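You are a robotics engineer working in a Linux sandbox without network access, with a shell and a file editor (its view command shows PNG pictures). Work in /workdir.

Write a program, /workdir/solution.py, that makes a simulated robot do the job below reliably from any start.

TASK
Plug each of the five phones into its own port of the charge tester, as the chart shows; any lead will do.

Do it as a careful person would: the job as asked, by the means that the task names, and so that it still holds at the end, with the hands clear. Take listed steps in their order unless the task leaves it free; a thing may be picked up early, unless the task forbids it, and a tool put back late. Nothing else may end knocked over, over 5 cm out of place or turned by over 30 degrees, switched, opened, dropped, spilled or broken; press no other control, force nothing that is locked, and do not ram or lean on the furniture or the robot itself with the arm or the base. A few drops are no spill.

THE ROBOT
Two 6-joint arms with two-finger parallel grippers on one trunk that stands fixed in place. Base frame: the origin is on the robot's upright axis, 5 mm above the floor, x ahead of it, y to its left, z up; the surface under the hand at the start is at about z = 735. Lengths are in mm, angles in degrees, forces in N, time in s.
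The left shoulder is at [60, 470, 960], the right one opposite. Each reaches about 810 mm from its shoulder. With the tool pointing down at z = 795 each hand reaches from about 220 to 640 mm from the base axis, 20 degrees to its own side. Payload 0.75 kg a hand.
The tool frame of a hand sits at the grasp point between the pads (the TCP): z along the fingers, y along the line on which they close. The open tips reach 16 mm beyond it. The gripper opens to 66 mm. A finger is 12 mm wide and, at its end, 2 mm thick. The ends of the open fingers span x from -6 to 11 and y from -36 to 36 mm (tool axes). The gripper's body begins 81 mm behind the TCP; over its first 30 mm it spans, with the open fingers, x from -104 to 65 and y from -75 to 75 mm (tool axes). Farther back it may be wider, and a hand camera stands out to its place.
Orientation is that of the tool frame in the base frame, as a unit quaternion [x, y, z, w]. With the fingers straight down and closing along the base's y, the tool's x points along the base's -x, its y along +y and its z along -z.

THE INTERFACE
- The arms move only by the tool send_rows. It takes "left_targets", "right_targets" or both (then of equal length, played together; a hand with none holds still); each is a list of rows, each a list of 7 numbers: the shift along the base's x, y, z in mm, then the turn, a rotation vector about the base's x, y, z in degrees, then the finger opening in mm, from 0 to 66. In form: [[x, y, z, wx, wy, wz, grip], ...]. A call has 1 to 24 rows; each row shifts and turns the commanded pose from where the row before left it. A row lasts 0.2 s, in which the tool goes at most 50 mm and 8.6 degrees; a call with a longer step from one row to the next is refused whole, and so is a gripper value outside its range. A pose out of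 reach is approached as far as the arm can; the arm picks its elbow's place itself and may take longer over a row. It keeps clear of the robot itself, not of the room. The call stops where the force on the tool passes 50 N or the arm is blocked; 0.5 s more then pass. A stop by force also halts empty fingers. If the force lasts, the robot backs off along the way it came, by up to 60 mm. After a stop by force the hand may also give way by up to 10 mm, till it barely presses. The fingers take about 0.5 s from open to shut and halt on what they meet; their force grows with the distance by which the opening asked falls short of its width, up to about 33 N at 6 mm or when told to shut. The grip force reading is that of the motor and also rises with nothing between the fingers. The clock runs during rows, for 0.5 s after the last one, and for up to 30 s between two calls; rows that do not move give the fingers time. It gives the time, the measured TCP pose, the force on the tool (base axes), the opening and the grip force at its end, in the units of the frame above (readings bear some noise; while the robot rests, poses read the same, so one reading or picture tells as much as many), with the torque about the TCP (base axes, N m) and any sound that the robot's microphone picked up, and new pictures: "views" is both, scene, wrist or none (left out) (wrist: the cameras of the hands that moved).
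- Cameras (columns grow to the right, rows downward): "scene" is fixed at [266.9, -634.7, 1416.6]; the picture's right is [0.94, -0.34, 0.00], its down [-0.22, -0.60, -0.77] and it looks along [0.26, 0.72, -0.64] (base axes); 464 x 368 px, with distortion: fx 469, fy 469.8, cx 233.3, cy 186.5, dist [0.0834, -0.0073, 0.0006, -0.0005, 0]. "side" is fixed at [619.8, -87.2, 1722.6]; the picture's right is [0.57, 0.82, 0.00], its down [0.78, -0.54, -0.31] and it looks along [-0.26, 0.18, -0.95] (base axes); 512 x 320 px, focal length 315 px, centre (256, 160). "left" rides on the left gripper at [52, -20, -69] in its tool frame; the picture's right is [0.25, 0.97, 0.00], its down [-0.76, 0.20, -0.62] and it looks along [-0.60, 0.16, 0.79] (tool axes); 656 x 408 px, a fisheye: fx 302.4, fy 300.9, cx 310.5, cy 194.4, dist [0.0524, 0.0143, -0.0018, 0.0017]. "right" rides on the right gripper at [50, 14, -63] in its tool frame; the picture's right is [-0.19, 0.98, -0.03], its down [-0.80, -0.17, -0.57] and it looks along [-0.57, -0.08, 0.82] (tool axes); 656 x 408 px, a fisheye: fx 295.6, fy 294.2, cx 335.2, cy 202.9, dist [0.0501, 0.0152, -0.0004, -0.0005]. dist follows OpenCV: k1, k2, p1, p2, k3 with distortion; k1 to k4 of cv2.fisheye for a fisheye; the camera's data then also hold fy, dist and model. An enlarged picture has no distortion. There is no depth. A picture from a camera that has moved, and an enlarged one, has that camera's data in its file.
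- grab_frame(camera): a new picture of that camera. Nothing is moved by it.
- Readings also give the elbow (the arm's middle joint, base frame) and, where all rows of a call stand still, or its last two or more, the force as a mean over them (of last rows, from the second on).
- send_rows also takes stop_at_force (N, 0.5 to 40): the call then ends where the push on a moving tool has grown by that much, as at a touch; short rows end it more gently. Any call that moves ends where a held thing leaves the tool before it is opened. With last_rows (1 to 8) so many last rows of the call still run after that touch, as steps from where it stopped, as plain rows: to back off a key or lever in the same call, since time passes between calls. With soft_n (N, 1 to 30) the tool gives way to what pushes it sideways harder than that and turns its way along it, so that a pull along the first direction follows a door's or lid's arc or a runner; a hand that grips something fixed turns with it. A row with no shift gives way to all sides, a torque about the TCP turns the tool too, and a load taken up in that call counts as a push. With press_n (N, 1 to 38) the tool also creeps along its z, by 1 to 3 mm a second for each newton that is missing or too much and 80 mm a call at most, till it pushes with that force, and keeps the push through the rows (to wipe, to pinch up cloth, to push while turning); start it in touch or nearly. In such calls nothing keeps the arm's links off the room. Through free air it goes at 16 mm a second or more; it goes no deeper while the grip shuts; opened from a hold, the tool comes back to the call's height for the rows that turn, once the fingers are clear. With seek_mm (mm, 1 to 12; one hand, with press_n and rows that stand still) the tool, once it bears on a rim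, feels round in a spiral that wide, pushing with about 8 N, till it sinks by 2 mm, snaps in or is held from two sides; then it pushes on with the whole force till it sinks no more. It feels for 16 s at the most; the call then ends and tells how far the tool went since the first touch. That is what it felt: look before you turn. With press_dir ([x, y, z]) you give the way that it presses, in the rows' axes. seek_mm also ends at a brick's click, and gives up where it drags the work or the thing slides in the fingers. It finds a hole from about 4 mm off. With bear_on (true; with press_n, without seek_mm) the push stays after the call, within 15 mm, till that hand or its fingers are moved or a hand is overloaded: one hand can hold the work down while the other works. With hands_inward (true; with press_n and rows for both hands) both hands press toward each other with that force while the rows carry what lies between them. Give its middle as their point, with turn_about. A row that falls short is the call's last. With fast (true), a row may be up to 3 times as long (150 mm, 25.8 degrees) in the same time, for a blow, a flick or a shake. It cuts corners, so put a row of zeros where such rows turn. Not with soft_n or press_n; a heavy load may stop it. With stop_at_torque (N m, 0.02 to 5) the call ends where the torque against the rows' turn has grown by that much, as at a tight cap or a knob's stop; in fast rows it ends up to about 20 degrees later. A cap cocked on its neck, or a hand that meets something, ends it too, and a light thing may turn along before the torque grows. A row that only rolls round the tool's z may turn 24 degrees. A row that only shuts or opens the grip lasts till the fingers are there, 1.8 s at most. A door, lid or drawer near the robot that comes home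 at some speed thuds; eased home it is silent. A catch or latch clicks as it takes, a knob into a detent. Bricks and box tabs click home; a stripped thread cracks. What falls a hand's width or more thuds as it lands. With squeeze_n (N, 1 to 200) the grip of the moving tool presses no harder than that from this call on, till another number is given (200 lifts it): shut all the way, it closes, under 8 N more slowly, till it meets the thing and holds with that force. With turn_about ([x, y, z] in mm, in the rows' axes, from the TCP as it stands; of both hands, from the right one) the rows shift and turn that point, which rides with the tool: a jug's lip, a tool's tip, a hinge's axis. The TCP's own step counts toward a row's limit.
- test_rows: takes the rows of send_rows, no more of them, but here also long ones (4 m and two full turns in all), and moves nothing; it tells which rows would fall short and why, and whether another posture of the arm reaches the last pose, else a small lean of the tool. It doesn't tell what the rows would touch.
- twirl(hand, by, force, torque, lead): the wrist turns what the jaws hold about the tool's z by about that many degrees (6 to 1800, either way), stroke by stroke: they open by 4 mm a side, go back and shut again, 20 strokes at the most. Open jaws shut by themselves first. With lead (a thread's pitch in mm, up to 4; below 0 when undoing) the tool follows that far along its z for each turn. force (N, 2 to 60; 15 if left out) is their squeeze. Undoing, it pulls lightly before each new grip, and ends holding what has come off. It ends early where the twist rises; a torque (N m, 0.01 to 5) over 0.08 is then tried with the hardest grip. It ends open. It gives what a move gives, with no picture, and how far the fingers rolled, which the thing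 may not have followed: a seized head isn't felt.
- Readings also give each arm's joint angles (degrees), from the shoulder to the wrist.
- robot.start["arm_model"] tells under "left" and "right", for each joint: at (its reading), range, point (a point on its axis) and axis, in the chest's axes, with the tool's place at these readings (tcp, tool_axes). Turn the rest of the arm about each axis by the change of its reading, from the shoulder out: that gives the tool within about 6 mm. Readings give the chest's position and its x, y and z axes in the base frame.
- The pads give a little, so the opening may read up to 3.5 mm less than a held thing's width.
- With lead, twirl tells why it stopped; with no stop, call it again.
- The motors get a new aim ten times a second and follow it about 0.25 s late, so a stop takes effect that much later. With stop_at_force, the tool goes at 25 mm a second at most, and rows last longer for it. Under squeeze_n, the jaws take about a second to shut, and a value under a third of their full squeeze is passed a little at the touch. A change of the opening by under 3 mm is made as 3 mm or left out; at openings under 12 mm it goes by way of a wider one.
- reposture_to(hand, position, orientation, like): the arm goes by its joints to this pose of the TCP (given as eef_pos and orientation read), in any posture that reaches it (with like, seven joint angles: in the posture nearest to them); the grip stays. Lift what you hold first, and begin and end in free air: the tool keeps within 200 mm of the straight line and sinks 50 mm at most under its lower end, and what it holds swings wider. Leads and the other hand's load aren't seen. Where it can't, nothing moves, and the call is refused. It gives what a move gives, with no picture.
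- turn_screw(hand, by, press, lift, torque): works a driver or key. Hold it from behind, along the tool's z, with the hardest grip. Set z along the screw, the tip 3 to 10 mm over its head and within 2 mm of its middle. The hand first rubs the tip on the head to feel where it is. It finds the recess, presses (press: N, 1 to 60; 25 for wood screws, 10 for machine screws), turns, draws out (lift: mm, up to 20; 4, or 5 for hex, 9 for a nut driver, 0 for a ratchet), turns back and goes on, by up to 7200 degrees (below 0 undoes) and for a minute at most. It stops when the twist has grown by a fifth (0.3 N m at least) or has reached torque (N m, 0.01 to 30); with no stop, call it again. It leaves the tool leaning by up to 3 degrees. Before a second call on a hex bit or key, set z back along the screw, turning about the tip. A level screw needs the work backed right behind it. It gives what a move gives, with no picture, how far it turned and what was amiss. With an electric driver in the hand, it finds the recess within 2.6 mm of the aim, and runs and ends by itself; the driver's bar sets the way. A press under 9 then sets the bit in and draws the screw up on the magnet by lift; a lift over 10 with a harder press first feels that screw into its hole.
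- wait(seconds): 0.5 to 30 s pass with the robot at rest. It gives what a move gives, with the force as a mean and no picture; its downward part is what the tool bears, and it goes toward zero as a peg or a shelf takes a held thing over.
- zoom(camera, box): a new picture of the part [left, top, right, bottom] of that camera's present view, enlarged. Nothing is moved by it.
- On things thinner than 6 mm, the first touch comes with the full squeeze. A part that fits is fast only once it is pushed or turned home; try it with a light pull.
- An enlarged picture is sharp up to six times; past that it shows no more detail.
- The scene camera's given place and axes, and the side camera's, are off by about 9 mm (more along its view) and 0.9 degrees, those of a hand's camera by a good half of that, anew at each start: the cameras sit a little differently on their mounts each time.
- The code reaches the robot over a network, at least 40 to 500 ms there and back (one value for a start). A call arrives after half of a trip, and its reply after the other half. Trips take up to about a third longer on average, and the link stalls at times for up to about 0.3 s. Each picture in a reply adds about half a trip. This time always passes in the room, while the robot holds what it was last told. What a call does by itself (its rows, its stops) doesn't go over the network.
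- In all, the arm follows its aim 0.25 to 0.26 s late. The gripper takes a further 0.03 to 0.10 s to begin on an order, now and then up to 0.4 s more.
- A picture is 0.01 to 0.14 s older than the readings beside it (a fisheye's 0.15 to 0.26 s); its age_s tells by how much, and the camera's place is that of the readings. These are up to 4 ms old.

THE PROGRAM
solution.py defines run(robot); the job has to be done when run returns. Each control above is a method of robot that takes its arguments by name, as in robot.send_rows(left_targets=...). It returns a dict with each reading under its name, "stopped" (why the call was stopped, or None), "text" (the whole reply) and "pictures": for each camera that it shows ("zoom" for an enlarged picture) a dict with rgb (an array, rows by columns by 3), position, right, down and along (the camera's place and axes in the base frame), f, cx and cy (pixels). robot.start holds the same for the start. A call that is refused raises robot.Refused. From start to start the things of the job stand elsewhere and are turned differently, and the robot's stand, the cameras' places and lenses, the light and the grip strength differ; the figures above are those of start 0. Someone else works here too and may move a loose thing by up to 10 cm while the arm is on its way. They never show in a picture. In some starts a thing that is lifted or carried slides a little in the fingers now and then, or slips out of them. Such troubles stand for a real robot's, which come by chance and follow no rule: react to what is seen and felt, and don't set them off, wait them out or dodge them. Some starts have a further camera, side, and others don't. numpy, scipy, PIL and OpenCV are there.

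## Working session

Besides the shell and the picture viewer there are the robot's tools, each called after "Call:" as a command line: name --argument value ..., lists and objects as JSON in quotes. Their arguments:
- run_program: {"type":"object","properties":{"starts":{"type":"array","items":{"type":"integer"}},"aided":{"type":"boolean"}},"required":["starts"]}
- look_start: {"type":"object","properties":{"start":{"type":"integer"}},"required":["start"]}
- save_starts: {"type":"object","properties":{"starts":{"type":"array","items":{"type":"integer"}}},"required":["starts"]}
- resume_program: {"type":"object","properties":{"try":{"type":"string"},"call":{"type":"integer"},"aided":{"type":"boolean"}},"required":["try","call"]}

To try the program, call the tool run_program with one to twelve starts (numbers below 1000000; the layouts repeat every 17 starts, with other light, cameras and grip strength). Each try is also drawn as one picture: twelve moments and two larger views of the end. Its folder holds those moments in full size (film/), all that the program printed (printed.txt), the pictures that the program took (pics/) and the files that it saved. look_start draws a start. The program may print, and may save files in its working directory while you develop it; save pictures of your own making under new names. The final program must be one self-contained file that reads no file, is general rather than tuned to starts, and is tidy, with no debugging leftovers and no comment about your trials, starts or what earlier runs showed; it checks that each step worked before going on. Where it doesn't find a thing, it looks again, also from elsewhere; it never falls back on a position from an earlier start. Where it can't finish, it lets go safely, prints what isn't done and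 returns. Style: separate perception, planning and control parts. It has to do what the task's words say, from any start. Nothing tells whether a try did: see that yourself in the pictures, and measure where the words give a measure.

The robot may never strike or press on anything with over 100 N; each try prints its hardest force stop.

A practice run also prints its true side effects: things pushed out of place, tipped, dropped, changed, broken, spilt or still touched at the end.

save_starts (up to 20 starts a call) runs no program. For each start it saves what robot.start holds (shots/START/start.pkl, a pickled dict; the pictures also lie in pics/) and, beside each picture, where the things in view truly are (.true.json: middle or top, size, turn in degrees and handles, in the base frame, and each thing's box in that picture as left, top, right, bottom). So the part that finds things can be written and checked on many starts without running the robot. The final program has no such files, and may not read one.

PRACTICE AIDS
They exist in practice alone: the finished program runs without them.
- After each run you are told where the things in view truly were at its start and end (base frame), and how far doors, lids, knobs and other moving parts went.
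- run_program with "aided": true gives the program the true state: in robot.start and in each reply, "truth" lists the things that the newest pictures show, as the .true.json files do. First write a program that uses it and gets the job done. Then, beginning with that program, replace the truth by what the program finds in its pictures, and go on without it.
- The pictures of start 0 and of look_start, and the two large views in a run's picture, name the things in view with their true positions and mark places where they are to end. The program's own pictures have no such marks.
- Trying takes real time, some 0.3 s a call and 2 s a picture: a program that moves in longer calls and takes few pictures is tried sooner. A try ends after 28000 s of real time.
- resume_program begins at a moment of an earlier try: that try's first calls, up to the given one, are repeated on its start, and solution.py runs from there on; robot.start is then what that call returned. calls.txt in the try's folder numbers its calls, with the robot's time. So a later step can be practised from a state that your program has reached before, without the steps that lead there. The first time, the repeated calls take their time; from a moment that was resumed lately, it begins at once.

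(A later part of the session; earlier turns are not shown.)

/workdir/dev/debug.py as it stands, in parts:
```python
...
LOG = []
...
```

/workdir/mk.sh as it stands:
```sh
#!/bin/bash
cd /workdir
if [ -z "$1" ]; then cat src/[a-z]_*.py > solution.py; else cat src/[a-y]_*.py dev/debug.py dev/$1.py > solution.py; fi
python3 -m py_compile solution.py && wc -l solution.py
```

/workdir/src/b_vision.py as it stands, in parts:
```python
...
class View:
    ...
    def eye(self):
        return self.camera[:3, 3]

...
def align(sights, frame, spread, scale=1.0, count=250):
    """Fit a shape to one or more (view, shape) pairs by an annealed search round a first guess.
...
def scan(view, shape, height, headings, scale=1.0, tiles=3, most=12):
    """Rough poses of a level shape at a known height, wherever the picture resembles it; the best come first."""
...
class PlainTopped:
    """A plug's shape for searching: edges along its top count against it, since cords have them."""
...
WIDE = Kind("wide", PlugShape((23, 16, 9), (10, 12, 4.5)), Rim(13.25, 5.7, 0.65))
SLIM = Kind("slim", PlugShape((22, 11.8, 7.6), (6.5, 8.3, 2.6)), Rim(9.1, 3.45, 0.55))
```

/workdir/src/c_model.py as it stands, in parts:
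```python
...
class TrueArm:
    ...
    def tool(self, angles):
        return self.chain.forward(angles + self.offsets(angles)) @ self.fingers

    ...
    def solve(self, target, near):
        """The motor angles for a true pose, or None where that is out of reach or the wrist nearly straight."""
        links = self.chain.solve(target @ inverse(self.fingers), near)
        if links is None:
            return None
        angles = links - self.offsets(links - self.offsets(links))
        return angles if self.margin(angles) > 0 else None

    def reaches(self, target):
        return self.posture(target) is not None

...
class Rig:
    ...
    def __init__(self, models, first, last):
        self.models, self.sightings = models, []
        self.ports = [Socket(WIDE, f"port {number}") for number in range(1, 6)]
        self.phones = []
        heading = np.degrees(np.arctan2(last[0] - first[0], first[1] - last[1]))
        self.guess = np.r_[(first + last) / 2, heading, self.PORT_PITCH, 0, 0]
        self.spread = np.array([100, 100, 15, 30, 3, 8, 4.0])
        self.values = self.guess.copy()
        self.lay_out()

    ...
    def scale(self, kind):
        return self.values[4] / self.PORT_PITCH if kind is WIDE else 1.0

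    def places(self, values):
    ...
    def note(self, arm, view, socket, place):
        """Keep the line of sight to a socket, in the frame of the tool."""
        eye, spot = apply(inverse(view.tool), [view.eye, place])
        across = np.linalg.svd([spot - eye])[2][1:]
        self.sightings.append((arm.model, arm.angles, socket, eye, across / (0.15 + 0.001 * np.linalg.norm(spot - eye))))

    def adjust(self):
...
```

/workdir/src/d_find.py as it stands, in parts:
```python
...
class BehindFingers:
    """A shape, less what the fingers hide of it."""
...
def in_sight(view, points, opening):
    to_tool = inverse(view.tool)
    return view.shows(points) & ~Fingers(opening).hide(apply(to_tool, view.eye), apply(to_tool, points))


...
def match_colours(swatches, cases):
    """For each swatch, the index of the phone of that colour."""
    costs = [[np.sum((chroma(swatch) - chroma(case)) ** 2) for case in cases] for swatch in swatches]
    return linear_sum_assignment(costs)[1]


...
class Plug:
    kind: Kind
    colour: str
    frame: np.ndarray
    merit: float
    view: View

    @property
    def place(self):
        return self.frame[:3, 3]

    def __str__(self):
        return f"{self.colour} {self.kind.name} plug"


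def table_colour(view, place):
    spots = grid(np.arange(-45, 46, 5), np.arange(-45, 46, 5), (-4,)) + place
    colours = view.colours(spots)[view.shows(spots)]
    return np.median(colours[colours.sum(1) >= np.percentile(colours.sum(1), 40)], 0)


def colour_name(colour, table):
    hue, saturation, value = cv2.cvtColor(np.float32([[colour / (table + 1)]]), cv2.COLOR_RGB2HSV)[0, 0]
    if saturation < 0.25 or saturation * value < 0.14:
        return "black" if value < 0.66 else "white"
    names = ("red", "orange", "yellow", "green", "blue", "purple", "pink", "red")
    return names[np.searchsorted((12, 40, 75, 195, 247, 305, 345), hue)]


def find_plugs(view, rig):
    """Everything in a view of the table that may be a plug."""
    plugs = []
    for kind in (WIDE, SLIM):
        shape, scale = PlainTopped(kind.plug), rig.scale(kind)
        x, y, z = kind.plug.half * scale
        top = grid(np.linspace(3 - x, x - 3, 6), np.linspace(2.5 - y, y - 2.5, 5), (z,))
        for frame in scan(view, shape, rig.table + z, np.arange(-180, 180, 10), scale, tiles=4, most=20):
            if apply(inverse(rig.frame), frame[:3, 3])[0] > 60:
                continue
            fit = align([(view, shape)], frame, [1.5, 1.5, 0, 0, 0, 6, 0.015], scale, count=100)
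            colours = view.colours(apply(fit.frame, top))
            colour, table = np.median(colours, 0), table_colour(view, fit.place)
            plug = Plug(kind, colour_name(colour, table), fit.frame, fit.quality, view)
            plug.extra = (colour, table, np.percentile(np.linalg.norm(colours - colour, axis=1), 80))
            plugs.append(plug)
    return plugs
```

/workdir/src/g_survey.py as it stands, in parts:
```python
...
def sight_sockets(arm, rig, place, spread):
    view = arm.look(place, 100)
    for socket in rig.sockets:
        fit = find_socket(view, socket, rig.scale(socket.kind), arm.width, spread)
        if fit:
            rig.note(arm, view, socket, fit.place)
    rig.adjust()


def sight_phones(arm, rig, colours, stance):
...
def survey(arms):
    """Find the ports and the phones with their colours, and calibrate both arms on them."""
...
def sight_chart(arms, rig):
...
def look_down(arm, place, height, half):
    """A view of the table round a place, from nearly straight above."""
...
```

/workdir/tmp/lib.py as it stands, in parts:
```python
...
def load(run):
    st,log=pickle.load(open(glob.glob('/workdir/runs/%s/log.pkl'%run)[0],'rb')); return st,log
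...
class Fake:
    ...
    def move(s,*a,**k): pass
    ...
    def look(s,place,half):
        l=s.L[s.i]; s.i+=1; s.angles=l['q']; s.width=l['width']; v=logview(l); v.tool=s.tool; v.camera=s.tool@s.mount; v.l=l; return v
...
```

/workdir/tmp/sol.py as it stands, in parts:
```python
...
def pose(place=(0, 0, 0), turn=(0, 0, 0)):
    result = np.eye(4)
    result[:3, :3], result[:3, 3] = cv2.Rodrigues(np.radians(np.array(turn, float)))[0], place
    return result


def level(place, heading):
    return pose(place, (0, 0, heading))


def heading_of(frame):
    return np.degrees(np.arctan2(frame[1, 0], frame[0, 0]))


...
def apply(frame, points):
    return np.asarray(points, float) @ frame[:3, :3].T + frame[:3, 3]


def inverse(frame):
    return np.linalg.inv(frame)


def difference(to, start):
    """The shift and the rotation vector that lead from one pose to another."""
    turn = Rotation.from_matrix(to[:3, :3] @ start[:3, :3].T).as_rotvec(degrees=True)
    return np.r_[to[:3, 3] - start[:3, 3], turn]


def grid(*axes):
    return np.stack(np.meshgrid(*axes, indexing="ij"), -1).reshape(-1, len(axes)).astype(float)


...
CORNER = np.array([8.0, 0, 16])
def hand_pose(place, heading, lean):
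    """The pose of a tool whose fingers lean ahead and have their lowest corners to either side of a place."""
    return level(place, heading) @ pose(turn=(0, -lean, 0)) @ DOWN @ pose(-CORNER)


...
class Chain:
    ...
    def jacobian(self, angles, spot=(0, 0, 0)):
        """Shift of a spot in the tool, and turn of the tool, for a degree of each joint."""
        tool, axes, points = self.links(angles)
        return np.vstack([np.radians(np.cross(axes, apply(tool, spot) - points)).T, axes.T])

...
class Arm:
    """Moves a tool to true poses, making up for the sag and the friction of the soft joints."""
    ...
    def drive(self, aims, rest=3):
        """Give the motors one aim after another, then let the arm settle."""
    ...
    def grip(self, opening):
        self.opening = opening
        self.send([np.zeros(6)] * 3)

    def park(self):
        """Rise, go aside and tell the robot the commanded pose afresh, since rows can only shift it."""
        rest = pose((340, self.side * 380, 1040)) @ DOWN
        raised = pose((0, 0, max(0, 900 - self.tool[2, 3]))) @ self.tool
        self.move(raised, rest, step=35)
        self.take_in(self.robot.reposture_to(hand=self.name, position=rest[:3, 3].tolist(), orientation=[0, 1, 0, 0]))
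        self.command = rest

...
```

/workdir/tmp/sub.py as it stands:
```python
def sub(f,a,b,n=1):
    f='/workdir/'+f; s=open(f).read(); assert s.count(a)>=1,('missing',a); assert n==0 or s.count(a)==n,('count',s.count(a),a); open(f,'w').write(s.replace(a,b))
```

View /workdir/start0/pics/000_scene.png

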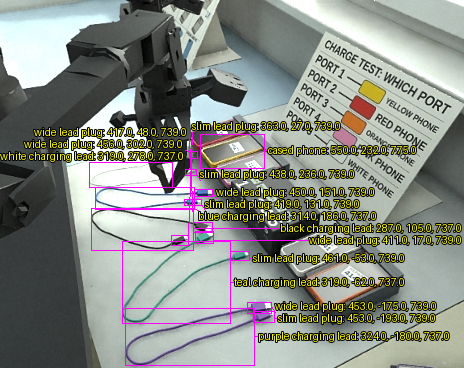

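View /workdir/tmp/m.png

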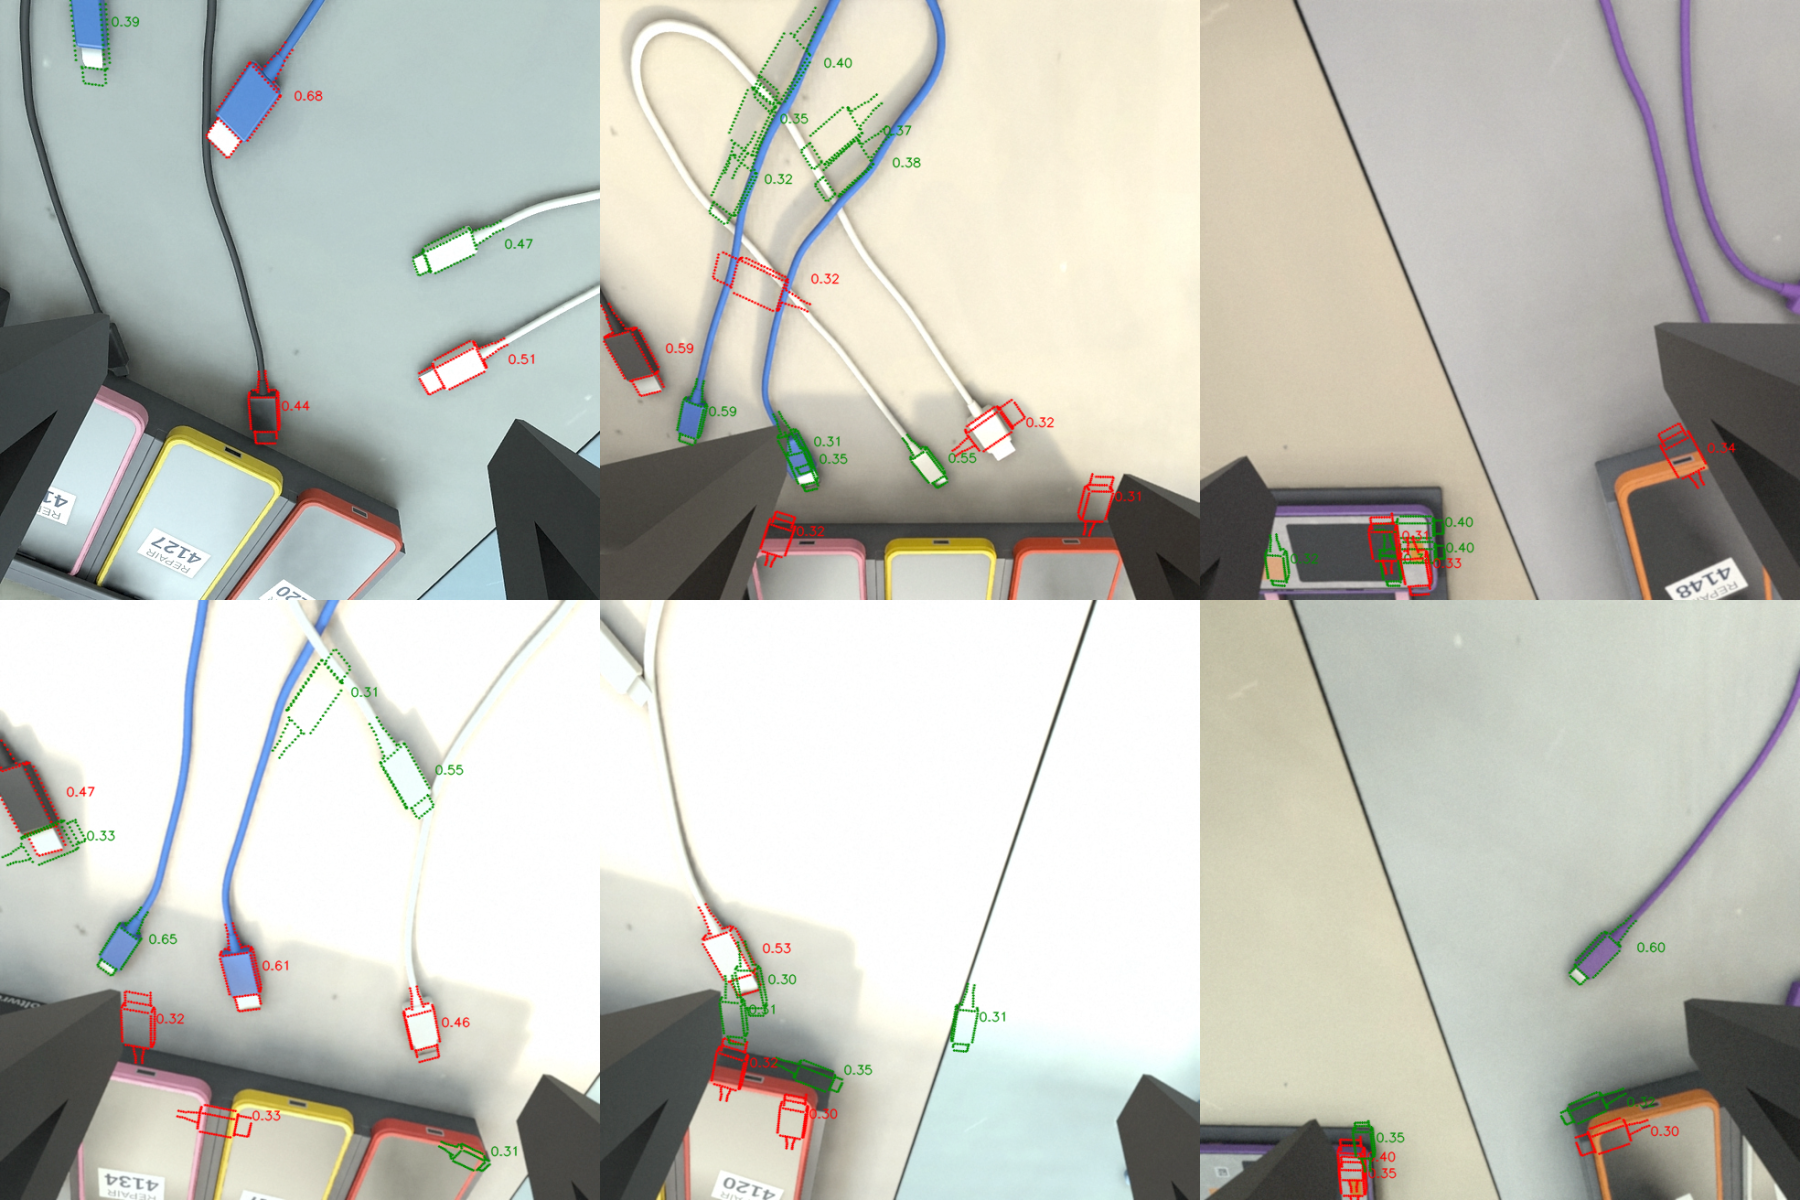

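```bash
cd /workdir && cat dev/e7.py dev/e5.py dev/e4.py dev/ctl.py; ls shots | head -30; python3 - <<'E'
import pickle
st,log=pickle.load(open('runs/012_start35/log.pkl','rb'))
for t in st['truth']: print(t)
E
```

```text
def body(robot,log):
    H=Arm(robot,'left',log); O=Arm(robot,'right',log)
    O.sync([340,-330,1040]); H.sync([370,200,1030])
    R=lean(-18,35); a=rv([0,0,-18])[:,0]; P=np.array([450,151,739.])
    p=P-a*8
    H.move(p+[0,0,120],R,32)
    H.move(p+[0,0,50],R)
    H.move(p+[0,0,26],R); H.zoom(P,100)
    for i in range(8):
        z0=H.pose()[0][2]; H.send([[0,0,-3,0,0,0,32],[0]*6+[32]])
        if z0-H.pose()[0][2]<.7: break
    H.zoom(P,100)
    H.g=0; H.send([[0]*6+[0]]*4)
    H.move(p+[0,0,60],R,step=15)
    z=H.zoom(tool=[0,0,12],half=80); t=near(z['truth'],H.pose()[0]); print('T',t)
    pa,Ra=H.K.fk(H.q()); Y=rv([0,0,t['yaw']+90])
    H.tip=Ra.T@(t['centre']+Y[:,0]*20.5-pa); R=rv([0,0,8])@Y.T@Ra
    G=rv([0,0,8]); S=np.array([499.7,69.6,775])
    def to(v,**k): return H.move(S+G@v-R@H.tip,R,**k)
    def where(tag,pic=False):
        s='W %s %s'%(tag,G.T@(H.tippos()-S))+' rot %s'%(G.T@lg(H.K.fk(H.q())[1]@R.T))+' F %s'%(G.T@H.r['left_contact_force'])+(' SNAP' if 'heard' in H.r['text'] else '')
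        if pic:
            z=H.zoom(tool=[0,0,12],half=80); t=near(z['truth'],H.pose()[0]); s+=' true %s yaw %s tilt %s'%(G.T@(t['centre']-S)+[20.5,0,0],t['yaw']+82,t['tilt'])
        print(s)
    to([-40,0,0],step=15); where('far',1)
    z=H.zoom(tool=[0,0,12],half=80); t=near(z['truth'],H.pose()[0])
    pa,Ra=H.K.fk(H.q()); Y=rv([0,0,t['yaw']+90])
    H.tip=Ra.T@(t['centre']+Y[:,0]*20.5-pa); R=rv([0,0,8])@Y.T@Ra
    for x in (-25,-15,-8,-4):
        to([x,0,0],step=4); where('app',1)
    for x in (-2,0,2,4):
        q0=H.q(); dq=H.K.ik(H.K.fk(q0)[0]+G[:,0]*2,H.K.fk(q0)[1],q0)-q0
        H.gotoq(H.qc()+dq); where('adv',1)
    for f in (2,4,6):
        H.gotoq(H.qc()+H.force_lag(G[:,0]*2),step=4); where('F%d'%f,1)
def run(robot):
    log=[]
    try: body(robot,log)
    finally: pickle.dump((robot.start,log),open('log.pkl','wb'))
    print(' '*3000)
def body(robot,log):
    L=Arm(robot,'left',log); H=Arm(robot,'right',log)
    for A in (L,H):
        A.send([[0]*6+[66]]*3)
        A.send([[0.01,0,0,0,0,0,66]]*3)
    L.goto([330,400,1000],DOWN,66)
    rng=np.random.default_rng(0)
    for A,sg in ((H,-1),(L,1)):
        for x,y,z,yaw,tilt in [(340,150,1000,0,0),(400,100,860,0,35),(470,30,850,10,35),(470,130,850,-10,35),(470,230,850,0,35),(450,330,850,10,35),(380,330,800,-30,25),(380,200,800,30,25),(380,80,800,0,35),(380,0,800,-10,35)]:
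            A.goto([x,sg*y,z],lean(yaw*sg,tilt),66,rest=1)
            q=A.qc()
            for d in (2,-2,2,0):
                A.goto(*A.K.fk(q+d*np.array([.5,1,-.7,1,1,-1])),66,step=8,rest=1)
        A.goto([330,sg*400,1000],DOWN,66)
    H.send([[0,0,-3,0,0,0,66]]*8,stop_at_force=0.5)
    H.send([[0,0,3,0,0,0,66]]*8,stop_at_force=0.5)
    H.send([[0]*6+[66]]*3)
    H.send([[0.01,0,0,0,0,0,66]]*3)
    print(robot.test_rows(right_targets=[[0,0,0,0,0,0,66]])['text'])
    print(robot.test_rows(right_targets=[[600,0,0,0,0,0,66]])['text'])
def run(robot):
    log=[]
    try: body(robot,log)
    finally: pickle.dump(log,open('log.pkl','wb'))
def body(robot,log):
    L=Arm(robot,'left',log); H=Arm(robot,'right',log)
    L.move([420,200,900],lean(-75,35),66)
    R=lean(0,35)
    H.move([420,-53,880],R,30)
    R=rv([-2,0,0])@R
    H.move([455,-50,790],R)
    H.move([455,-50,765],R)
    H.move([455,-50,755],R,step=5)
    H.zoom([461,-53,745],100)
    H.g=0; H.send([[0]*6+[0]]*4)
    z=H.zoom([461,-53,745],100); print(near(z['truth'],H.pose()[0]))
    H.move([455,-50,800],R,step=15)
    z=H.zoom(tool=[0,0,12],half=70); print(near(z['truth'],H.pose()[0]))
    R=rv([0,0,8])@R; a=rv([0,0,8])[:,0]
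    S=np.array([527.7,-129.7,774.5])
    p=S-a*50+[0,0,16]
    H.move(p,R,step=15)
    for back in (45,35,27,22):
        z=H.zoom(tool=[0,0,12],half=70); t=near(z['truth'],H.pose()[0]); print(t, near(z['truth'],S,'phone'))
        p=H.pose()[0]+S-a*back-t['centre']
        R=rv([0,0,8-(t['yaw']+90)])@H.pose()[1]
        H.move(p,R,step=4)
    def look():
        z=H.zoom(tool=[0,0,12],half=70); t=near(z['truth'],H.pose()[0]); print(t)
        robot.zoom(camera='scene',box=[250,225,328,303])
    look(); robot.grab_frame(camera='right')
    H.send([[0]*6+[0]]*4,press_n=15,press_dir=a.tolist(),seek_mm=4)
    look()
    H.send([[0]*6+[0]]*4,press_n=15,press_dir=a.tolist(),seek_mm=4)
    look()
GIVE=np.degrees(1/np.array([43,265,227,78,37,10.4]))
class Arm(Hand):
    def __init__(s, robot, h, log):
        super().__init__(robot,h,log)
        s.K=Kin(robot.start['arm_model'][h],np.array([0,0,960.]))
        s.g=s.r[h+'_gripper_width']; s.up=np.zeros(6); s.dn=np.zeros(6); s.tip=np.array([0,0,16.])
    def sync(s,p):
        s.goto(p,DOWN,66)
        s.r=s.robot.reposture_to(hand=s.h,position=list(map(float,p)),orientation=[0,1,0,0]); s.cp=np.array(p,float); s.cR=DOWN
    def q(s):
        q=np.delete(s.r[s.h+'_joint angles'],2); p,R=s.pose()
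        x,Rq,J=s.K.fk(q,True); e=np.r_[p-x,lg(R@Rq.T)]
        W=1/np.array([.12]*3+[.05]*3)**2
        return q+np.linalg.solve(J.T@(J*W[:,None])+np.eye(6)/.03**2,J.T@(W*e))
    def tippos(s):
        p,R=s.K.fk(s.q()); return p+R@s.tip
    def qc(s): return s.K.ik(s.cp,s.cR,s.q())
    def band(s,q):
        x,R,J=s.K.fk(q,True); tau=-(J[2]*180/np.pi+np.cross(J[3:].T,-R[:,2]*120)[:,2])/100
        return tau*np.array([0,-.21,-.2,-.45,0,0]), np.array([.13,.2,.48,.23,.25,.22])+np.abs(tau)*[0,.13,0,0,0,0]
    def gotoq(s,qc,n=None,rest=1,step=30,**k):
        q0=s.qc(); p1,R1=s.K.fk(qc)
        n=n or int(max(1,np.ceil(np.linalg.norm(p1-s.cp)/step),np.ceil(np.linalg.norm(lg(R1@s.cR.T))/6)))
        rows=[];p,R=s.cp,s.cR
        for i in range(1,n+1):
            p2,R2=s.K.fk(q0+(qc-q0)*i/n); rows.append([*(p2-p),*lg(R2@R.T),s.g]); p,R=p2,R2
        return s.send(rows+[[0]*6+[s.g]]*rest,**k)
    def move(s,p,R,g=None,rest=1,step=30,**k):
        if g is not None: s.g=g
        p=np.array(p,float)
        q0=s.q(); qt=s.K.ik(p,R,q0); d=qt-q0; c,w=s.band(qt)
        far=np.abs(d).max()>6
        if far: s.up*=.3; s.dn*=.3
        lag=np.where(np.abs(d)>.03,c+np.where(d>0,w+s.up,-w+s.dn),s.qc()-q0)
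        r=s.goto(*s.K.fk(qt+lag),s.g,rest=rest,step=step,**k) if far else s.gotoq(qt+lag,rest=rest,step=step,**k)
        q1=s.q(); m=q1-q0; lag=s.qc()-q1
        if not r['stopped'] and k.get('learn',1):
            s.up+=np.where(m>.08,.6*(lag-c-w-s.up),0); s.dn+=np.where(m<-.08,.6*(lag-c+w-s.dn),0)
        pa,Ra=s.K.fk(q1)
        print('        miss',pa-p,lg(Ra@R.T),'dq',q1-qt)
        return r
    def force_lag(s,F):
        x,R,J=s.K.fk(s.q(),True); Jt=J[:3]*180/np.pi+np.cross(J[3:].T,R@s.tip).T
        return GIVE*(Jt.T@F)/1000
def run(robot):
    log=[]
    try: body(robot,log)
    finally: pickle.dump((robot.start,log),open('log.pkl','wb'))
    print(' '*3000)
0
1
10
11
12
13
14
15
16
2
3
4
5
6
7
8
9
{'name': 'white charging lead', 'centre': [283.0, 240.0, 745.0], 'corners': [[379.0, 164.0, 748.0], [257.0, 332.0, 743.0], [234.0, 317.0, 743.0], [292.0, 160.0, 744.0]], 'top_z': 748.0}
{'name': 'wide lead plug', 'centre': [398.0, 160.0, 747.0], 'size': [16.0, 9.0, 42.0], 'yaw': -102.0, 'tilt': 87, 'foot_top_z': [741.0, 752.0]}
{'name': 'slim lead plug', 'centre': [330.0, 178.0, 745.0], 'size': [12.0, 8.0, 37.0], 'yaw': -56.0, 'tilt': 90, 'foot_top_z': [741.0, 749.0]}
{'name': 'blue charging lead', 'centre': [365.0, 111.0, 743.0], 'corners': [[464.0, 78.0, 745.0], [484.0, 148.0, 746.0], [276.0, 138.0, 743.0], [274.0, 100.0, 743.0]], 'top_z': 746.0}
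{'name': 'wide lead plug', 'centre': [504.0, 149.0, 746.0], 'size': [16.0, 9.0, 42.0], 'yaw': -87.0, 'tilt': 90, 'foot_top_z': [741.0, 751.0]}
{'name': 'slim lead plug', 'centre': [481.0, 84.0, 745.0], 'size': [12.0, 8.0, 37.0], 'yaw': -72.0, 'tilt': 90, 'foot_top_z': [741.0, 749.0]}
{'name': 'black charging lead', 'centre': [351.0, -79.0, 745.0], 'corners': [[470.0, -50.0, 745.0], [409.0, 13.0, 746.0], [276.0, -125.0, 746.0], [290.0, -155.0, 748.0]], 'top_z': 748.0}
{'name': 'wide lead plug', 'centre': [427.0, 22.0, 746.0], 'size': [16.0, 9.0, 42.0], 'yaw': -62.0, 'tilt': 90, 'foot_top_z': [741.0, 751.0]}
{'name': 'slim lead plug', 'centre': [488.0, -53.0, 745.0], 'size': [12.0, 8.0, 37.0], 'yaw': -99.0, 'tilt': 90, 'foot_top_z': [741.0, 749.0]}
{'name': 'teal charging lead', 'centre': [344.0, -146.0, 743.0], 'corners': [[456.0, -134.0, 745.0], [443.0, -92.0, 746.0], [249.0, -154.0, 743.0], [258.0, -188.0, 743.0]], 'top_z': 746.0}
{'name': 'wide lead plug', 'centre': [462.0, -86.0, 746.0], 'size': [16.0, 9.0, 42.0], 'yaw': -73.0, 'tilt': 90, 'foot_top_z': [741.0, 751.0]}
{'name': 'slim lead plug', 'centre': [473.0, -129.0, 745.0], 'size': [12.0, 8.0, 37.0], 'yaw': -73.0, 'tilt': 90, 'foot_top_z': [741.0, 749.0]}
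{'name': 'purple charging lead', 'centre': [368.0, -258.0, 743.0], 'corners': [[483.0, -253.0, 745.0], [464.0, -220.0, 746.0], [271.0, -252.0, 743.0], [281.0, -284.0, 743.0]], 'top_z': 746.0}
{'name': 'wide lead plug', 'centre': [475.0, -204.0, 746.0], 'size': [16.0, 9.0, 42.0], 'yaw': -34.0, 'tilt': 90, 'foot_top_z': [741.0, 751.0]}
{'name': 'slim lead plug', 'centre': [500.0, -249.0, 745.0], 'size': [12.0, 8.0, 37.0], 'yaw': -78.0, 'tilt': 90, 'foot_top_z': [741.0, 749.0]}
{'name': 'cased phone', 'centre': [588.0, 153.0, 782.0], 'size': [69.0, 142.0, 13.0], 'yaw': -90.0, 'tilt': 0, 'foot_top_z': [775.0, 788.0]}
```

```bash
cd /workdir && cat dev/e9.py; grep -v '^ *$' runs/010_start0/printed.txt | cut -c1-200 | head -70; grep '^W\|^T' runs/008_start0/printed.txt | cut -c1-220
```

```text
def body(robot):
    a=Arm(robot,'left'); b=Arm(robot,'right'); b.park(); a.park()
    T=hand_pose((480,60,850),8,35); G=level((0,0,0),8)
    def at(x): return pose(G[:3,0]*x)@T
    a.move(at(-30))
    for step in (8,3,1):
        for i in range(4):
            a.move(at(-20)); a.learnt*=0; a.move(at(0),step=step); a.learnt*=0
            print('step',step,difference(a.tool,T),a.aim-a.angles)
    for i in range(3):
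        a.send([np.zeros(6)]*5); print('rest',difference(a.tool,T),a.aim-a.angles)
    a.move(at(-30)); a.learnt*=0; a.move(at(-14),step=3)
    for x in range(-13,1):
        q=a.model.solve(at(x),a.angles)-a.model.solve(at(x-1),a.angles); a.drive([a.aim+q]); print('mm',difference(a.tool,at(x)),a.aim-a.angles)
    a.drive([a.aim-2]); q0=a.angles
    for i in range(24):
        a.drive([a.aim-.05]); print('j',a.angles-q0,SPY.last['left_contact_force'])
step 8 [ 0.59  0.79  0.08  0.11 -0.06 -0.26] [-0.04 -0.25 -1.28  0.11  0.46 -0.06]
step 8 [ 0.21  1.01 -0.14  0.05  0.05  0.07] [-0.06 -0.3  -1.18 -0.03  0.24 -0.26]
step 8 [ 0.15 -0.03  0.28  0.22 -0.28 -0.07] [-0.23 -0.4  -1.05  0.4   0.16 -0.45]
step 8 [ 1.24 -2.11  1.14 -0.26 -0.27 -0.15] [-0.16 -0.54 -0.58  0.09 -0.16 -0.26]
step 3 [ 0.26 -0.88  1.41  0.    0.12 -0.06] [-0.13 -0.43 -0.59 -0.3  -0.07  0.14]
step 3 [-0.76 -0.43  0.93  0.29  0.01 -0.12] [-0.27 -0.37 -0.85  0.01 -0.15 -0.04]
step 3 [-1.24  0.76  0.83 -0.04 -0.31 -0.03] [-0.27  0.06 -1.8   0.48  0.55 -0.85]
step 3 [-0.44 -0.72  1.19  0.23 -0.1   0.05] [-0.29 -0.45 -0.69  0.1  -0.24 -0.26]
step 1 [-1.49  0.18  0.33 -0.01 -0.1  -0.09] [-0.27 -0.08 -1.56  0.2   0.43 -0.56]
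step 1 [-1.08 -1.31  0.04 -0.05  0.03 -0.12] [-0.29 -0.39 -0.98 -0.08 -0.31 -0.27]
step 1 [-1.96 -0.28 -0.51  0.29  0.13  0.09] [-0.36 -0.42 -1.01 -0.02 -0.18 -0.37]
step 1 [-1.95 -0.34 -0.25  0.47  0.05 -0.32] [-0.37 -0.34 -1.16  0.11 -0.02 -0.04]
rest [-1.94 -0.34 -0.16  0.46  0.05 -0.32] [-0.37 -0.33 -1.16  0.11 -0.03 -0.04]
rest [-1.94 -0.34 -0.16  0.46  0.05 -0.32] [-0.37 -0.33 -1.16  0.11 -0.03 -0.04]
rest [-1.94 -0.34 -0.16  0.46  0.05 -0.32] [-0.37 -0.33 -1.16  0.11 -0.03 -0.04]
mm [-3.15  0.9   0.44  0.38 -0.32 -0.16] [-0.51  0.09 -1.94  0.68  0.26 -0.87]
mm [-2.91  1.81  0.55  0.4  -0.32 -0.07] [-0.44  0.18 -2.1   0.71  0.28 -0.93]
mm [-2.36  1.79  0.17  0.39 -0.34 -0.14] [-0.38  0.12 -2.06  0.73  0.38 -0.86]
mm [-2.67  1.97 -0.77  0.4  -0.16 -0.08] [-0.36  0.06 -2.06  0.56  0.37 -0.81]
mm [-2.02  1.18 -0.94  0.2  -0.09 -0.02] [-0.3  -0.09 -1.78  0.35  0.4  -0.74]
mm [-1.79  0.45 -0.13  0.26 -0.08 -0.1 ] [-0.33 -0.17 -1.47  0.27  0.2  -0.5 ]
mm [-1.92  0.13 -0.68  0.27 -0.09 -0.11] [-0.36 -0.25 -1.43  0.3   0.21 -0.55]
mm [-2.91 -0.01 -0.68  0.27 -0.09 -0.11] [-0.46 -0.16 -1.6   0.35  0.22 -0.69]
mm [-2.49  0.66 -0.18  0.25 -0.07 -0.07] [-0.37 -0.07 -1.66  0.3   0.23 -0.62]
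mm [-2.47 -0.05 -0.55  0.27 -0.1  -0.16] [-0.42 -0.19 -1.53  0.33  0.23 -0.59]
mm [-2.13  0.88 -0.83  0.33 -0.08 -0.06] [-0.34 -0.16 -1.63  0.36  0.23 -0.62]
mm [-2.25  0.19 -0.14  0.24 -0.1  -0.12] [-0.38 -0.14 -1.54  0.3   0.23 -0.57]
mm [-1.88  0.6  -0.23  0.29 -0.12 -0.14] [-0.33 -0.13 -1.58  0.35  0.26 -0.52]
mm [-1.93  1.06 -0.74  0.32 -0.06 -0.08] [-0.31 -0.14 -1.65  0.33  0.26 -0.55]
j [ 0.   -0.1  -0.21 -0.02 -0.   -0.3 ] [0.5, -1.4, -3.5]
j [-0.01 -0.11 -0.22 -0.02 -0.01 -0.31] [1.5, -0.8, -3.7]
j [ 0.   -0.3  -0.23 -0.12 -0.01 -0.2 ] [2.0, -4.4, -2.0]
j [-0.02 -0.29 -0.51 -0.1   0.02 -0.29] [-1.1, -0.3, -4.4]
j [-0.06 -0.32 -0.5  -0.21 -0.06 -0.21] [1.3, -1.2, -3.3]
j [-0.06 -0.29 -0.71 -0.21 -0.1  -0.21] [0.3, -0.3, -3.4]
j [-0.19 -0.5  -0.79 -0.32 -0.27 -0.31] [4.9, -6.9, -2.8]
j [-0.2  -0.49 -0.8  -0.32 -0.28 -0.31] [1.5, -2.9, -3.7]
j [-0.36 -0.5  -0.79 -0.3  -0.29 -0.5 ] [0.9, -0.8, -3.5]
j [-0.47 -0.8  -0.78 -0.42 -0.89 -0.53] [4.4, -6.0, -2.7]
j [-0.46 -0.79 -0.77 -0.5  -0.89 -0.51] [3.0, -3.7, -3.3]
j [-0.49 -0.81 -0.8  -0.51 -0.69 -0.91] [-0.3, 0.1, -3.2]
j [-0.52 -0.9  -0.8  -0.59 -0.81 -0.72] [4.6, -5.1, -1.9]
j [-0.56 -0.9  -0.8  -0.6  -0.81 -0.72] [-0.3, -1.1, -4.1]
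j [-0.62 -0.91 -0.9  -0.6  -0.79 -0.91] [0.2, -1.0, -4.7]
j [-0.65 -0.98 -0.9  -0.6  -0.81 -0.91] [1.5, -3.2, -3.5]
j [-0.71 -1.05 -0.98 -0.6  -0.8  -1.02] [1.1, -0.5, -4.2]
j [-0.77 -1.07 -1.08 -0.61 -0.77 -1.1 ] [1.7, -2.2, -3.5]
j [-0.79 -1.09 -1.21 -0.62 -0.79 -1.1 ] [0.3, -0.9, -5.1]
j [-0.84 -1.22 -1.42 -0.61 -0.9  -1.21] [4.0, -6.4, -3.1]
j [-0.83 -1.2  -1.41 -1.21 -0.89 -1.01] [4.3, -6.2, -2.6]
j [-0.83 -1.26 -1.39 -1.21 -0.91 -1.  ] [3.2, -4.6, -3.4]
j [-0.91 -1.48 -1.41 -1.31 -1.2  -0.9 ] [5.3, -7.4, -1.7]
j [-0.99 -1.49 -1.39 -1.32 -1.19 -0.91] [0.2, -0.9, -2.9]
calls 76 real 48 cpu 1 sim 109
T {'name': 'wide lead plug', 'centre': [448.0, 153.0, 782.0], 'size': [16.0, 9.0, 41.0], 'yaw': -107.0, 'tilt': 91, 'foot_top_z': [777.0, 787.0]}
W far [-40.63   0.12  -0.94] rot [ 0.01 -0.2  -0.05] F [-3.38  7.54  1.9 ] true [-38.69   0.64  -2.  ] yaw 0.0 tilt 96
W app [-23.7   -0.88   0.17] rot [-0.06 -0.07  0.31] F [-3.24  7.12  1.4 ] true [-23.83  -1.44   1.  ] yaw 0.0 tilt 96
W app [-15.56   0.88  -0.2 ] rot [-0.12  0.08  0.3 ] F [-4.03  7.94  2.1 ] true [-15.49   0.41   0.  ] yaw 0.0 tilt 96
W app [-7.43 -0.03  0.14] rot [-0.04  0.06  0.02] F [-3.19  5.3   1.9 ] true [-7.57 -0.7   1.  ] yaw 0.0 tilt 96
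W app [-3.95  0.37  0.68] rot [ 0.06  0.03 -0.13] F [-4.41  7.39  3.1 ] true [-4.46 -0.13  1.  ] yaw -1.0 tilt 96
W adv [-3.   -1.39  0.68] rot [ 0.03  0.   -0.33] F [-4.32  8.08  2.  ] true [-3.61 -1.26  1.  ] yaw -1.0 tilt 96
W adv [-1.44 -1.6   0.73] rot [-0.03  0.05 -0.32] F [-4.95  7.16  2.3 ] true [-1.63 -1.54  1.  ] yaw -1.0 tilt 96
W adv [-1.02 -1.85  0.62] rot [-0.05  0.22 -0.25] F [-8.07 11.54  5.3 ] true [-1.63 -1.54  1.  ] yaw -1.0 tilt 91
W adv [-1.   -1.82  0.52] rot [ 0.02  0.3  -0.14] F [-9.87 13.1   6.  ] true [-1.63 -1.54  1.  ] yaw 0.0 tilt 91
W F2 [ 0.06 -1.67  0.47] rot [ 0.01  0.32 -0.02] F [-11.41  11.5    5.7 ] true [-0.64 -1.67  1.  ] yaw 0.0 tilt 91
W F4 [ 1.49 -1.17  0.42] rot [-0.22  0.32  0.26] F [-9.59  2.86  2.6 ] true [ 0.35 -1.81  1.  ] yaw 0.0 tilt 91
W F6 [ 2.31 -1.    0.36] rot [-0.36  0.33  0.3 ] F [-12.12   4.33   2.9 ] true [ 1.34 -1.95  1.  ] yaw 0.0 tilt 91
```

```bash
cd /workdir && cat > tmp/ed.py <<'E'
from sub import sub
sub('src/d_find.py', '''def find_plugs(view, rig):
    """Everything in a view of the table that may be a plug."""
    plugs = []
    for kind in (WIDE, SLIM):
        shape, scale = PlainTopped(kind.plug), rig.scale(kind)
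        x, y, z = kind.plug.half * scale
        top = grid(np.linspace(3 - x, x - 3, 6), np.linspace(2.5 - y, y - 2.5, 5), (z,))
        for frame in scan(view, shape, rig.table + z, np.arange(-180, 180, 10), scale, tiles=4, most=20):
            if apply(inverse(rig.frame), frame[:3, 3])[0] > 60:
                continue
            fit = align([(view, shape)], frame, [1.5, 1.5, 0, 0, 0, 6, 0.015], scale, count=100)
            colours = view.colours(apply(fit.frame, top))
            colour, table = np.median(colours, 0), table_colour(view, fit.place)
            plug = Plug(kind, colour_name(colour, table), fit.frame, fit.quality, view)
            plug.extra = (colour, table, np.percentile(np.linalg.norm(colours - colour, axis=1), 80))
            plugs.append(plug)
    return plugs
''', '''def judge_plug(view, kind, fit, opening):
    """The plug that a fit stands for; None unless it is in full sight and its top and sleeve have one colour."""
    x, y, z = kind.plug.half * fit.scale
    if not in_sight(view, apply(fit.frame, grid((-x - 5, 0, x + 5), (-y, y), (z,))), opening).all():
        return None
    top = view.colours(apply(fit.frame, grid(np.linspace(3 - x, x - 3, 6), np.linspace(2.5 - y, y - 2.5, 5), (z,))))
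    sleeve = view.colours(apply(fit.frame, grid(-x - np.arange(3, 9), (0,), (1,))))
    table = table_colour(view, fit.place)
    colour = colour_name(np.median(top, 0), table)
    if colour != colour_name(np.median(sleeve, 0), table):
        return None
    return Plug(kind, colour, fit.frame, fit.quality)


def find_plugs(view, rig, opening):
    """The plugs in a view of the table."""
    candidates = []
    for kind in (WIDE, SLIM):
        shape, scale = PlainTopped(kind.plug), rig.scale(kind)
        height = rig.table + kind.plug.half[2] * scale
        for frame in scan(view, shape, height, np.arange(-180, 180, 10), scale, tiles=4, most=30):
            if not rig.covers(frame[:3, 3]):
                fit = align([(view, shape)], frame, [1.5, 1.5, 0, 0, 0, 6, 0.015], scale, count=100)
                candidates.append(judge_plug(view, kind, fit, opening))
    plugs = []
    for plug in sorted(filter(None, candidates), key=lambda plug: -plug.merit):
        if plug.merit > 0.36 and all(np.linalg.norm(plug.place - other.place) > 11 for other in plugs):
            plugs.append(plug)
    return plugs
''')
sub('src/d_find.py', '''    merit: float
    view: View
''', '''    merit: float
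''')
sub('src/c_model.py', '''        return self.values[4] / self.PORT_PITCH if kind is WIDE else 1.0
''', '''        return self.values[4] / self.PORT_PITCH if kind is WIDE else np.median(self.phone_scales)

    def covers(self, place, margin=0):
        """Whether a place on the table lies under the tester or a rack."""
        behind, across, _ = np.moveaxis(apply(inverse(self.frame), place), -1, 0)
        ends = self.values[8::3]
        return (behind > -margin) & (across > ends.min() - 50 - margin) & (across < ends.max() + 50 + margin)
''')
sub('src/c_model.py', '''        self.phones = []
''', '''        self.phones, self.phone_scales = [], [1.0]
''')
sub('src/g_survey.py', '''            rig.note(arm, view, socket, fit.place)
    rig.adjust()
''', '''            rig.note(arm, view, socket, fit.place)
            rig.phone_scales += [fit.scale] * (socket.kind is SLIM)
    rig.adjust()
''')
E
python3 tmp/ed.py
cat > dev/e11.py <<'E'
def truth_near(p):
    T=[t for t in SPY.truth or [] if 'plug' in t['name']]
    if not T: return None
    t=min(T,key=lambda t:np.linalg.norm(np.array(t['centre'])-p)); return t['name'][:4],t['centre'],t['yaw']+90,t['tilt']
def force_lead(arm, force, spot):
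    return np.degrees(arm.chain.jacobian(arm.angles, spot)[:3]).T @ force / 1000 / arm.STIFFNESS
def pick(arm, rig, plug, lean):
    shape, scale = plug.kind.plug, rig.scale(plug.kind)
    x,y,z = shape.half*scale
    def over(h): return hand_pose(apply(level((*plug.place[:2],rig.table),heading_of(plug.frame)),(-3,0,h)),heading_of(plug.frame),lean)
    arm.opening=2*y+12
    arm.move(over(110),over(50)); sights=[]
    for h,spread in ((50,[4,4,0.5,1,1,4,0.01]),(16,[1,1,1,2,2,1,0.01])):
        if h<50: arm.move(over(h),step=12)
        v=arm.look(plug.place,75); sights.append((v,BehindFingers(shape,plug.frame,v,arm.width)))
        fit=align(sights,plug.frame,spread,scale)
        print('   fit',v.index,'q %.2f s %.3f'%(fit.quality,fit.scale/scale),difference(inverse(plug.frame)@fit.frame,np.eye(4)))
        LOG.append(dict(kind='fit',what='lying',view=v.index,k=plug.kind.name,col=plug.colour,frame=fit.frame,scale=fit.scale,s0=scale))
        plug.frame=fit.frame
    arm.move(over(12),step=4); arm.move(over(-1.5),step=4)
    print('   landed %.2f'%(apply(arm.tool,CORNER)[2]-rig.table), apply(inverse(plug.frame)@arm.tool,CORNER))
    v=arm.look(plug.place,75)
    LOG.append(dict(kind='fit',what='down',view=v.index,k=plug.kind.name,col=plug.colour,frame=plug.frame,scale=scale,s0=scale))
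    arm.grip(0)
    hold=inverse(arm.tool)@plug.frame
    nominal=inverse(hand_pose((-3,0,-z),0,lean)); nominal[[0,2],3]=hold[[0,2],3]
    arm.move(over(55),step=12)
    print('   width',arm.width,'body %.1f'%(2*y))
    return nominal
def held(arm,rig,plug,hold,spread):
    shape, scale = plug.kind.plug, rig.scale(plug.kind)
    v=arm.look((arm.tool@hold)[:3,3],55); f=v.tool@hold
    fit=align([(v,BehindFingers(shape,f,v,arm.width))],f,spread,scale)
    print('   held',v.index,'q %.2f'%fit.quality,difference(inverse(f)@fit.frame,np.eye(4)),truth_near(f[:3,3]))
    LOG.append(dict(kind='fit',what='held',view=v.index,k=plug.kind.name,col=plug.colour,frame=fit.frame,scale=scale,prior=f,s0=scale))
    return inverse(v.tool)@fit.frame
def insert(arm,rig,plug,socket,hold):
    shape, scale = plug.kind.plug, rig.scale(plug.kind)
    tip=hold@pose((shape.reach*scale,0,0)); depth=shape.nose[0]*scale
    def at(*p): return socket.frame@pose(p)@inverse(tip)
    def off(): return difference(inverse(socket.frame)@arm.tool@tip,np.eye(4))
    arm.move(at(-35,0,22),at(-25,0,-14),step=15)
    b=socket.frame.copy(); o=off(); n=len(rig.sightings)
    sight_sockets(arm,rig,socket.frame[:3,3],2); print('   socket look',len(rig.sightings)-n,off()-o)
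    held(arm,rig,plug,hold,[1,.3,1,1,4,1,0])
    for dy,dz in ((0,0),(0,0),(0,1),(0,-1),(1,0),(-1,0),(0,2),(0,-2)):
        arm.move(at(-12,dy,dz),step=6); arm.move(at(-3,dy,dz),step=3)
        for i in range(4):
            o=off()
            if np.abs(o[1:3]-(dy,dz)).max()<.5: break
            arm.move(at(-2.7+.3*i,dy,dz),step=3)
        print('   ready',i,off())
        def push(x,F,n):
            q0=arm.aim; q=arm.model.solve(at(x,dy,dz),arm.angles)
            aim=base+(q-qb)+force_lead(arm,socket.frame[:3,0]*F,tip[:3,3])
            arm.drive(np.linspace(q0,aim,n+1)[1:]); print('   push',round(x,1),F,off(),'SNAP'*arm.snapped)
        base=arm.aim; qb=arm.model.solve(at(off()[0],dy,dz),arm.angles)
        push(1,0,6); push(2.5,2,5)
        if off()[0]>1.2:
            push(4,4,4)
            if off()[0]>2.5: break
    else:
        held(arm,rig,plug,hold,[1,.3,1,1,4,1,0]); arm.move(at(-60,0,0),at(-70,0,-36)); arm.grip(30); arm.move(at(-70,0,60)); return
    for F in (4,8,12,16,20,25,30):
        push(depth,F,4)
        if arm.snapped: break
    push(depth,0,4)
    h=held(arm,rig,plug,hold,[2,.3,1,1,4,1,0]); print('   seen at',difference(inverse(socket.frame)@arm.tool@h@pose((shape.half[0]*scale,0,0)),np.eye(4)))
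    arm.grip(shape.half[1]*2*scale+7); print('   open',off())
    up=arm.tool@pose((0,0,-25)); arm.move(up,step=8); arm.move(pose((0,0,50))@up)
    f=socket.frame@pose((-shape.half[0]*scale,0,0)); v=arm.look(f[:3,3],60)
    LOG.append(dict(kind='fit',what='seated',view=v.index,k=plug.kind.name,col=plug.colour,frame=f,scale=scale,s0=scale))
def body(robot):
    arms=[Arm(robot,'left'),Arm(robot,'right')]
    for a in arms: a.park()
    rig,colours=survey(arms)
    print('rig',rig.values,'table %.1f'%rig.table,'scales',rig.scale(WIDE),rig.scale(SLIM),np.std(rig.phone_scales),[t['size'] for t in robot.start['truth'] if 'phone' in t['name']])
    LOG.append(dict(kind='rig',values=rig.values,errors=[a.model.errors for a in arms],mounts=[a.mount for a in arms],ps=rig.phone_scales))
    phones=[rig.phones[i] for i in match_colours(sight_chart(arms,rig),[colours[p] for p in rig.phones])]
    known={}
    def see(a,p):
        for plug in find_plugs(look_down(a,p,290,120),rig,a.width):
            k=plug.colour,plug.kind
            if k not in known or plug.merit>known[k].merit-.1: known[k]=plug
    for a in arms:
        for y in np.arange(-260,361,120):
            p=apply(rig.frame,(-85,y,0)); p[2]=rig.table
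            if p[1]*a.side>0: see(a,p)
        a.park()
    print([(str(p),round(p.merit,2)) for p in known.values()])
    jobs=sorted(zip(phones,rig.ports),key=lambda j:-j[0].frame[1,3]); jobs=list(zip(('white','blue','black','green','purple'),jobs))
    for i in (3,2,1,4,0):
        colour,sockets=jobs[i]
        for socket in sockets:
            plug=known.get((colour,socket.kind))
            if not plug: continue
            opts=[(a,lean) for a in sorted(arms,key=lambda a:-a.side*(plug.place[1]+socket.frame[1,3])) for lean in (30,35,25,20,15,38)
                  if a.model.reaches(hand_pose(plug.place,heading_of(plug.frame),lean)) and a.model.reaches(hand_pose(plug.place+(0,0,110),heading_of(plug.frame),lean)) and a.model.reaches(socket.frame@hand_pose((-10,0,-4),0,lean))]
            print(plug,socket.name,[(a.name,l) for a,l in opts[:1]])
            if not opts: continue
            arm,lean=opts[0]; arm.opening=66
            try:
                see(arm,plug.place); plug=known[colour,socket.kind]
                hold=pick(arm,rig,plug,lean); h=held(arm,rig,plug,hold,[1,.3,1,1,4,1,0])
                insert(arm,rig,plug,socket,hold)
            except Trouble as e: print('TROUBLE',e)
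            arm.opening=66; arm.park()
E
./mk.sh e11
```

```text
1146 solution.py
```

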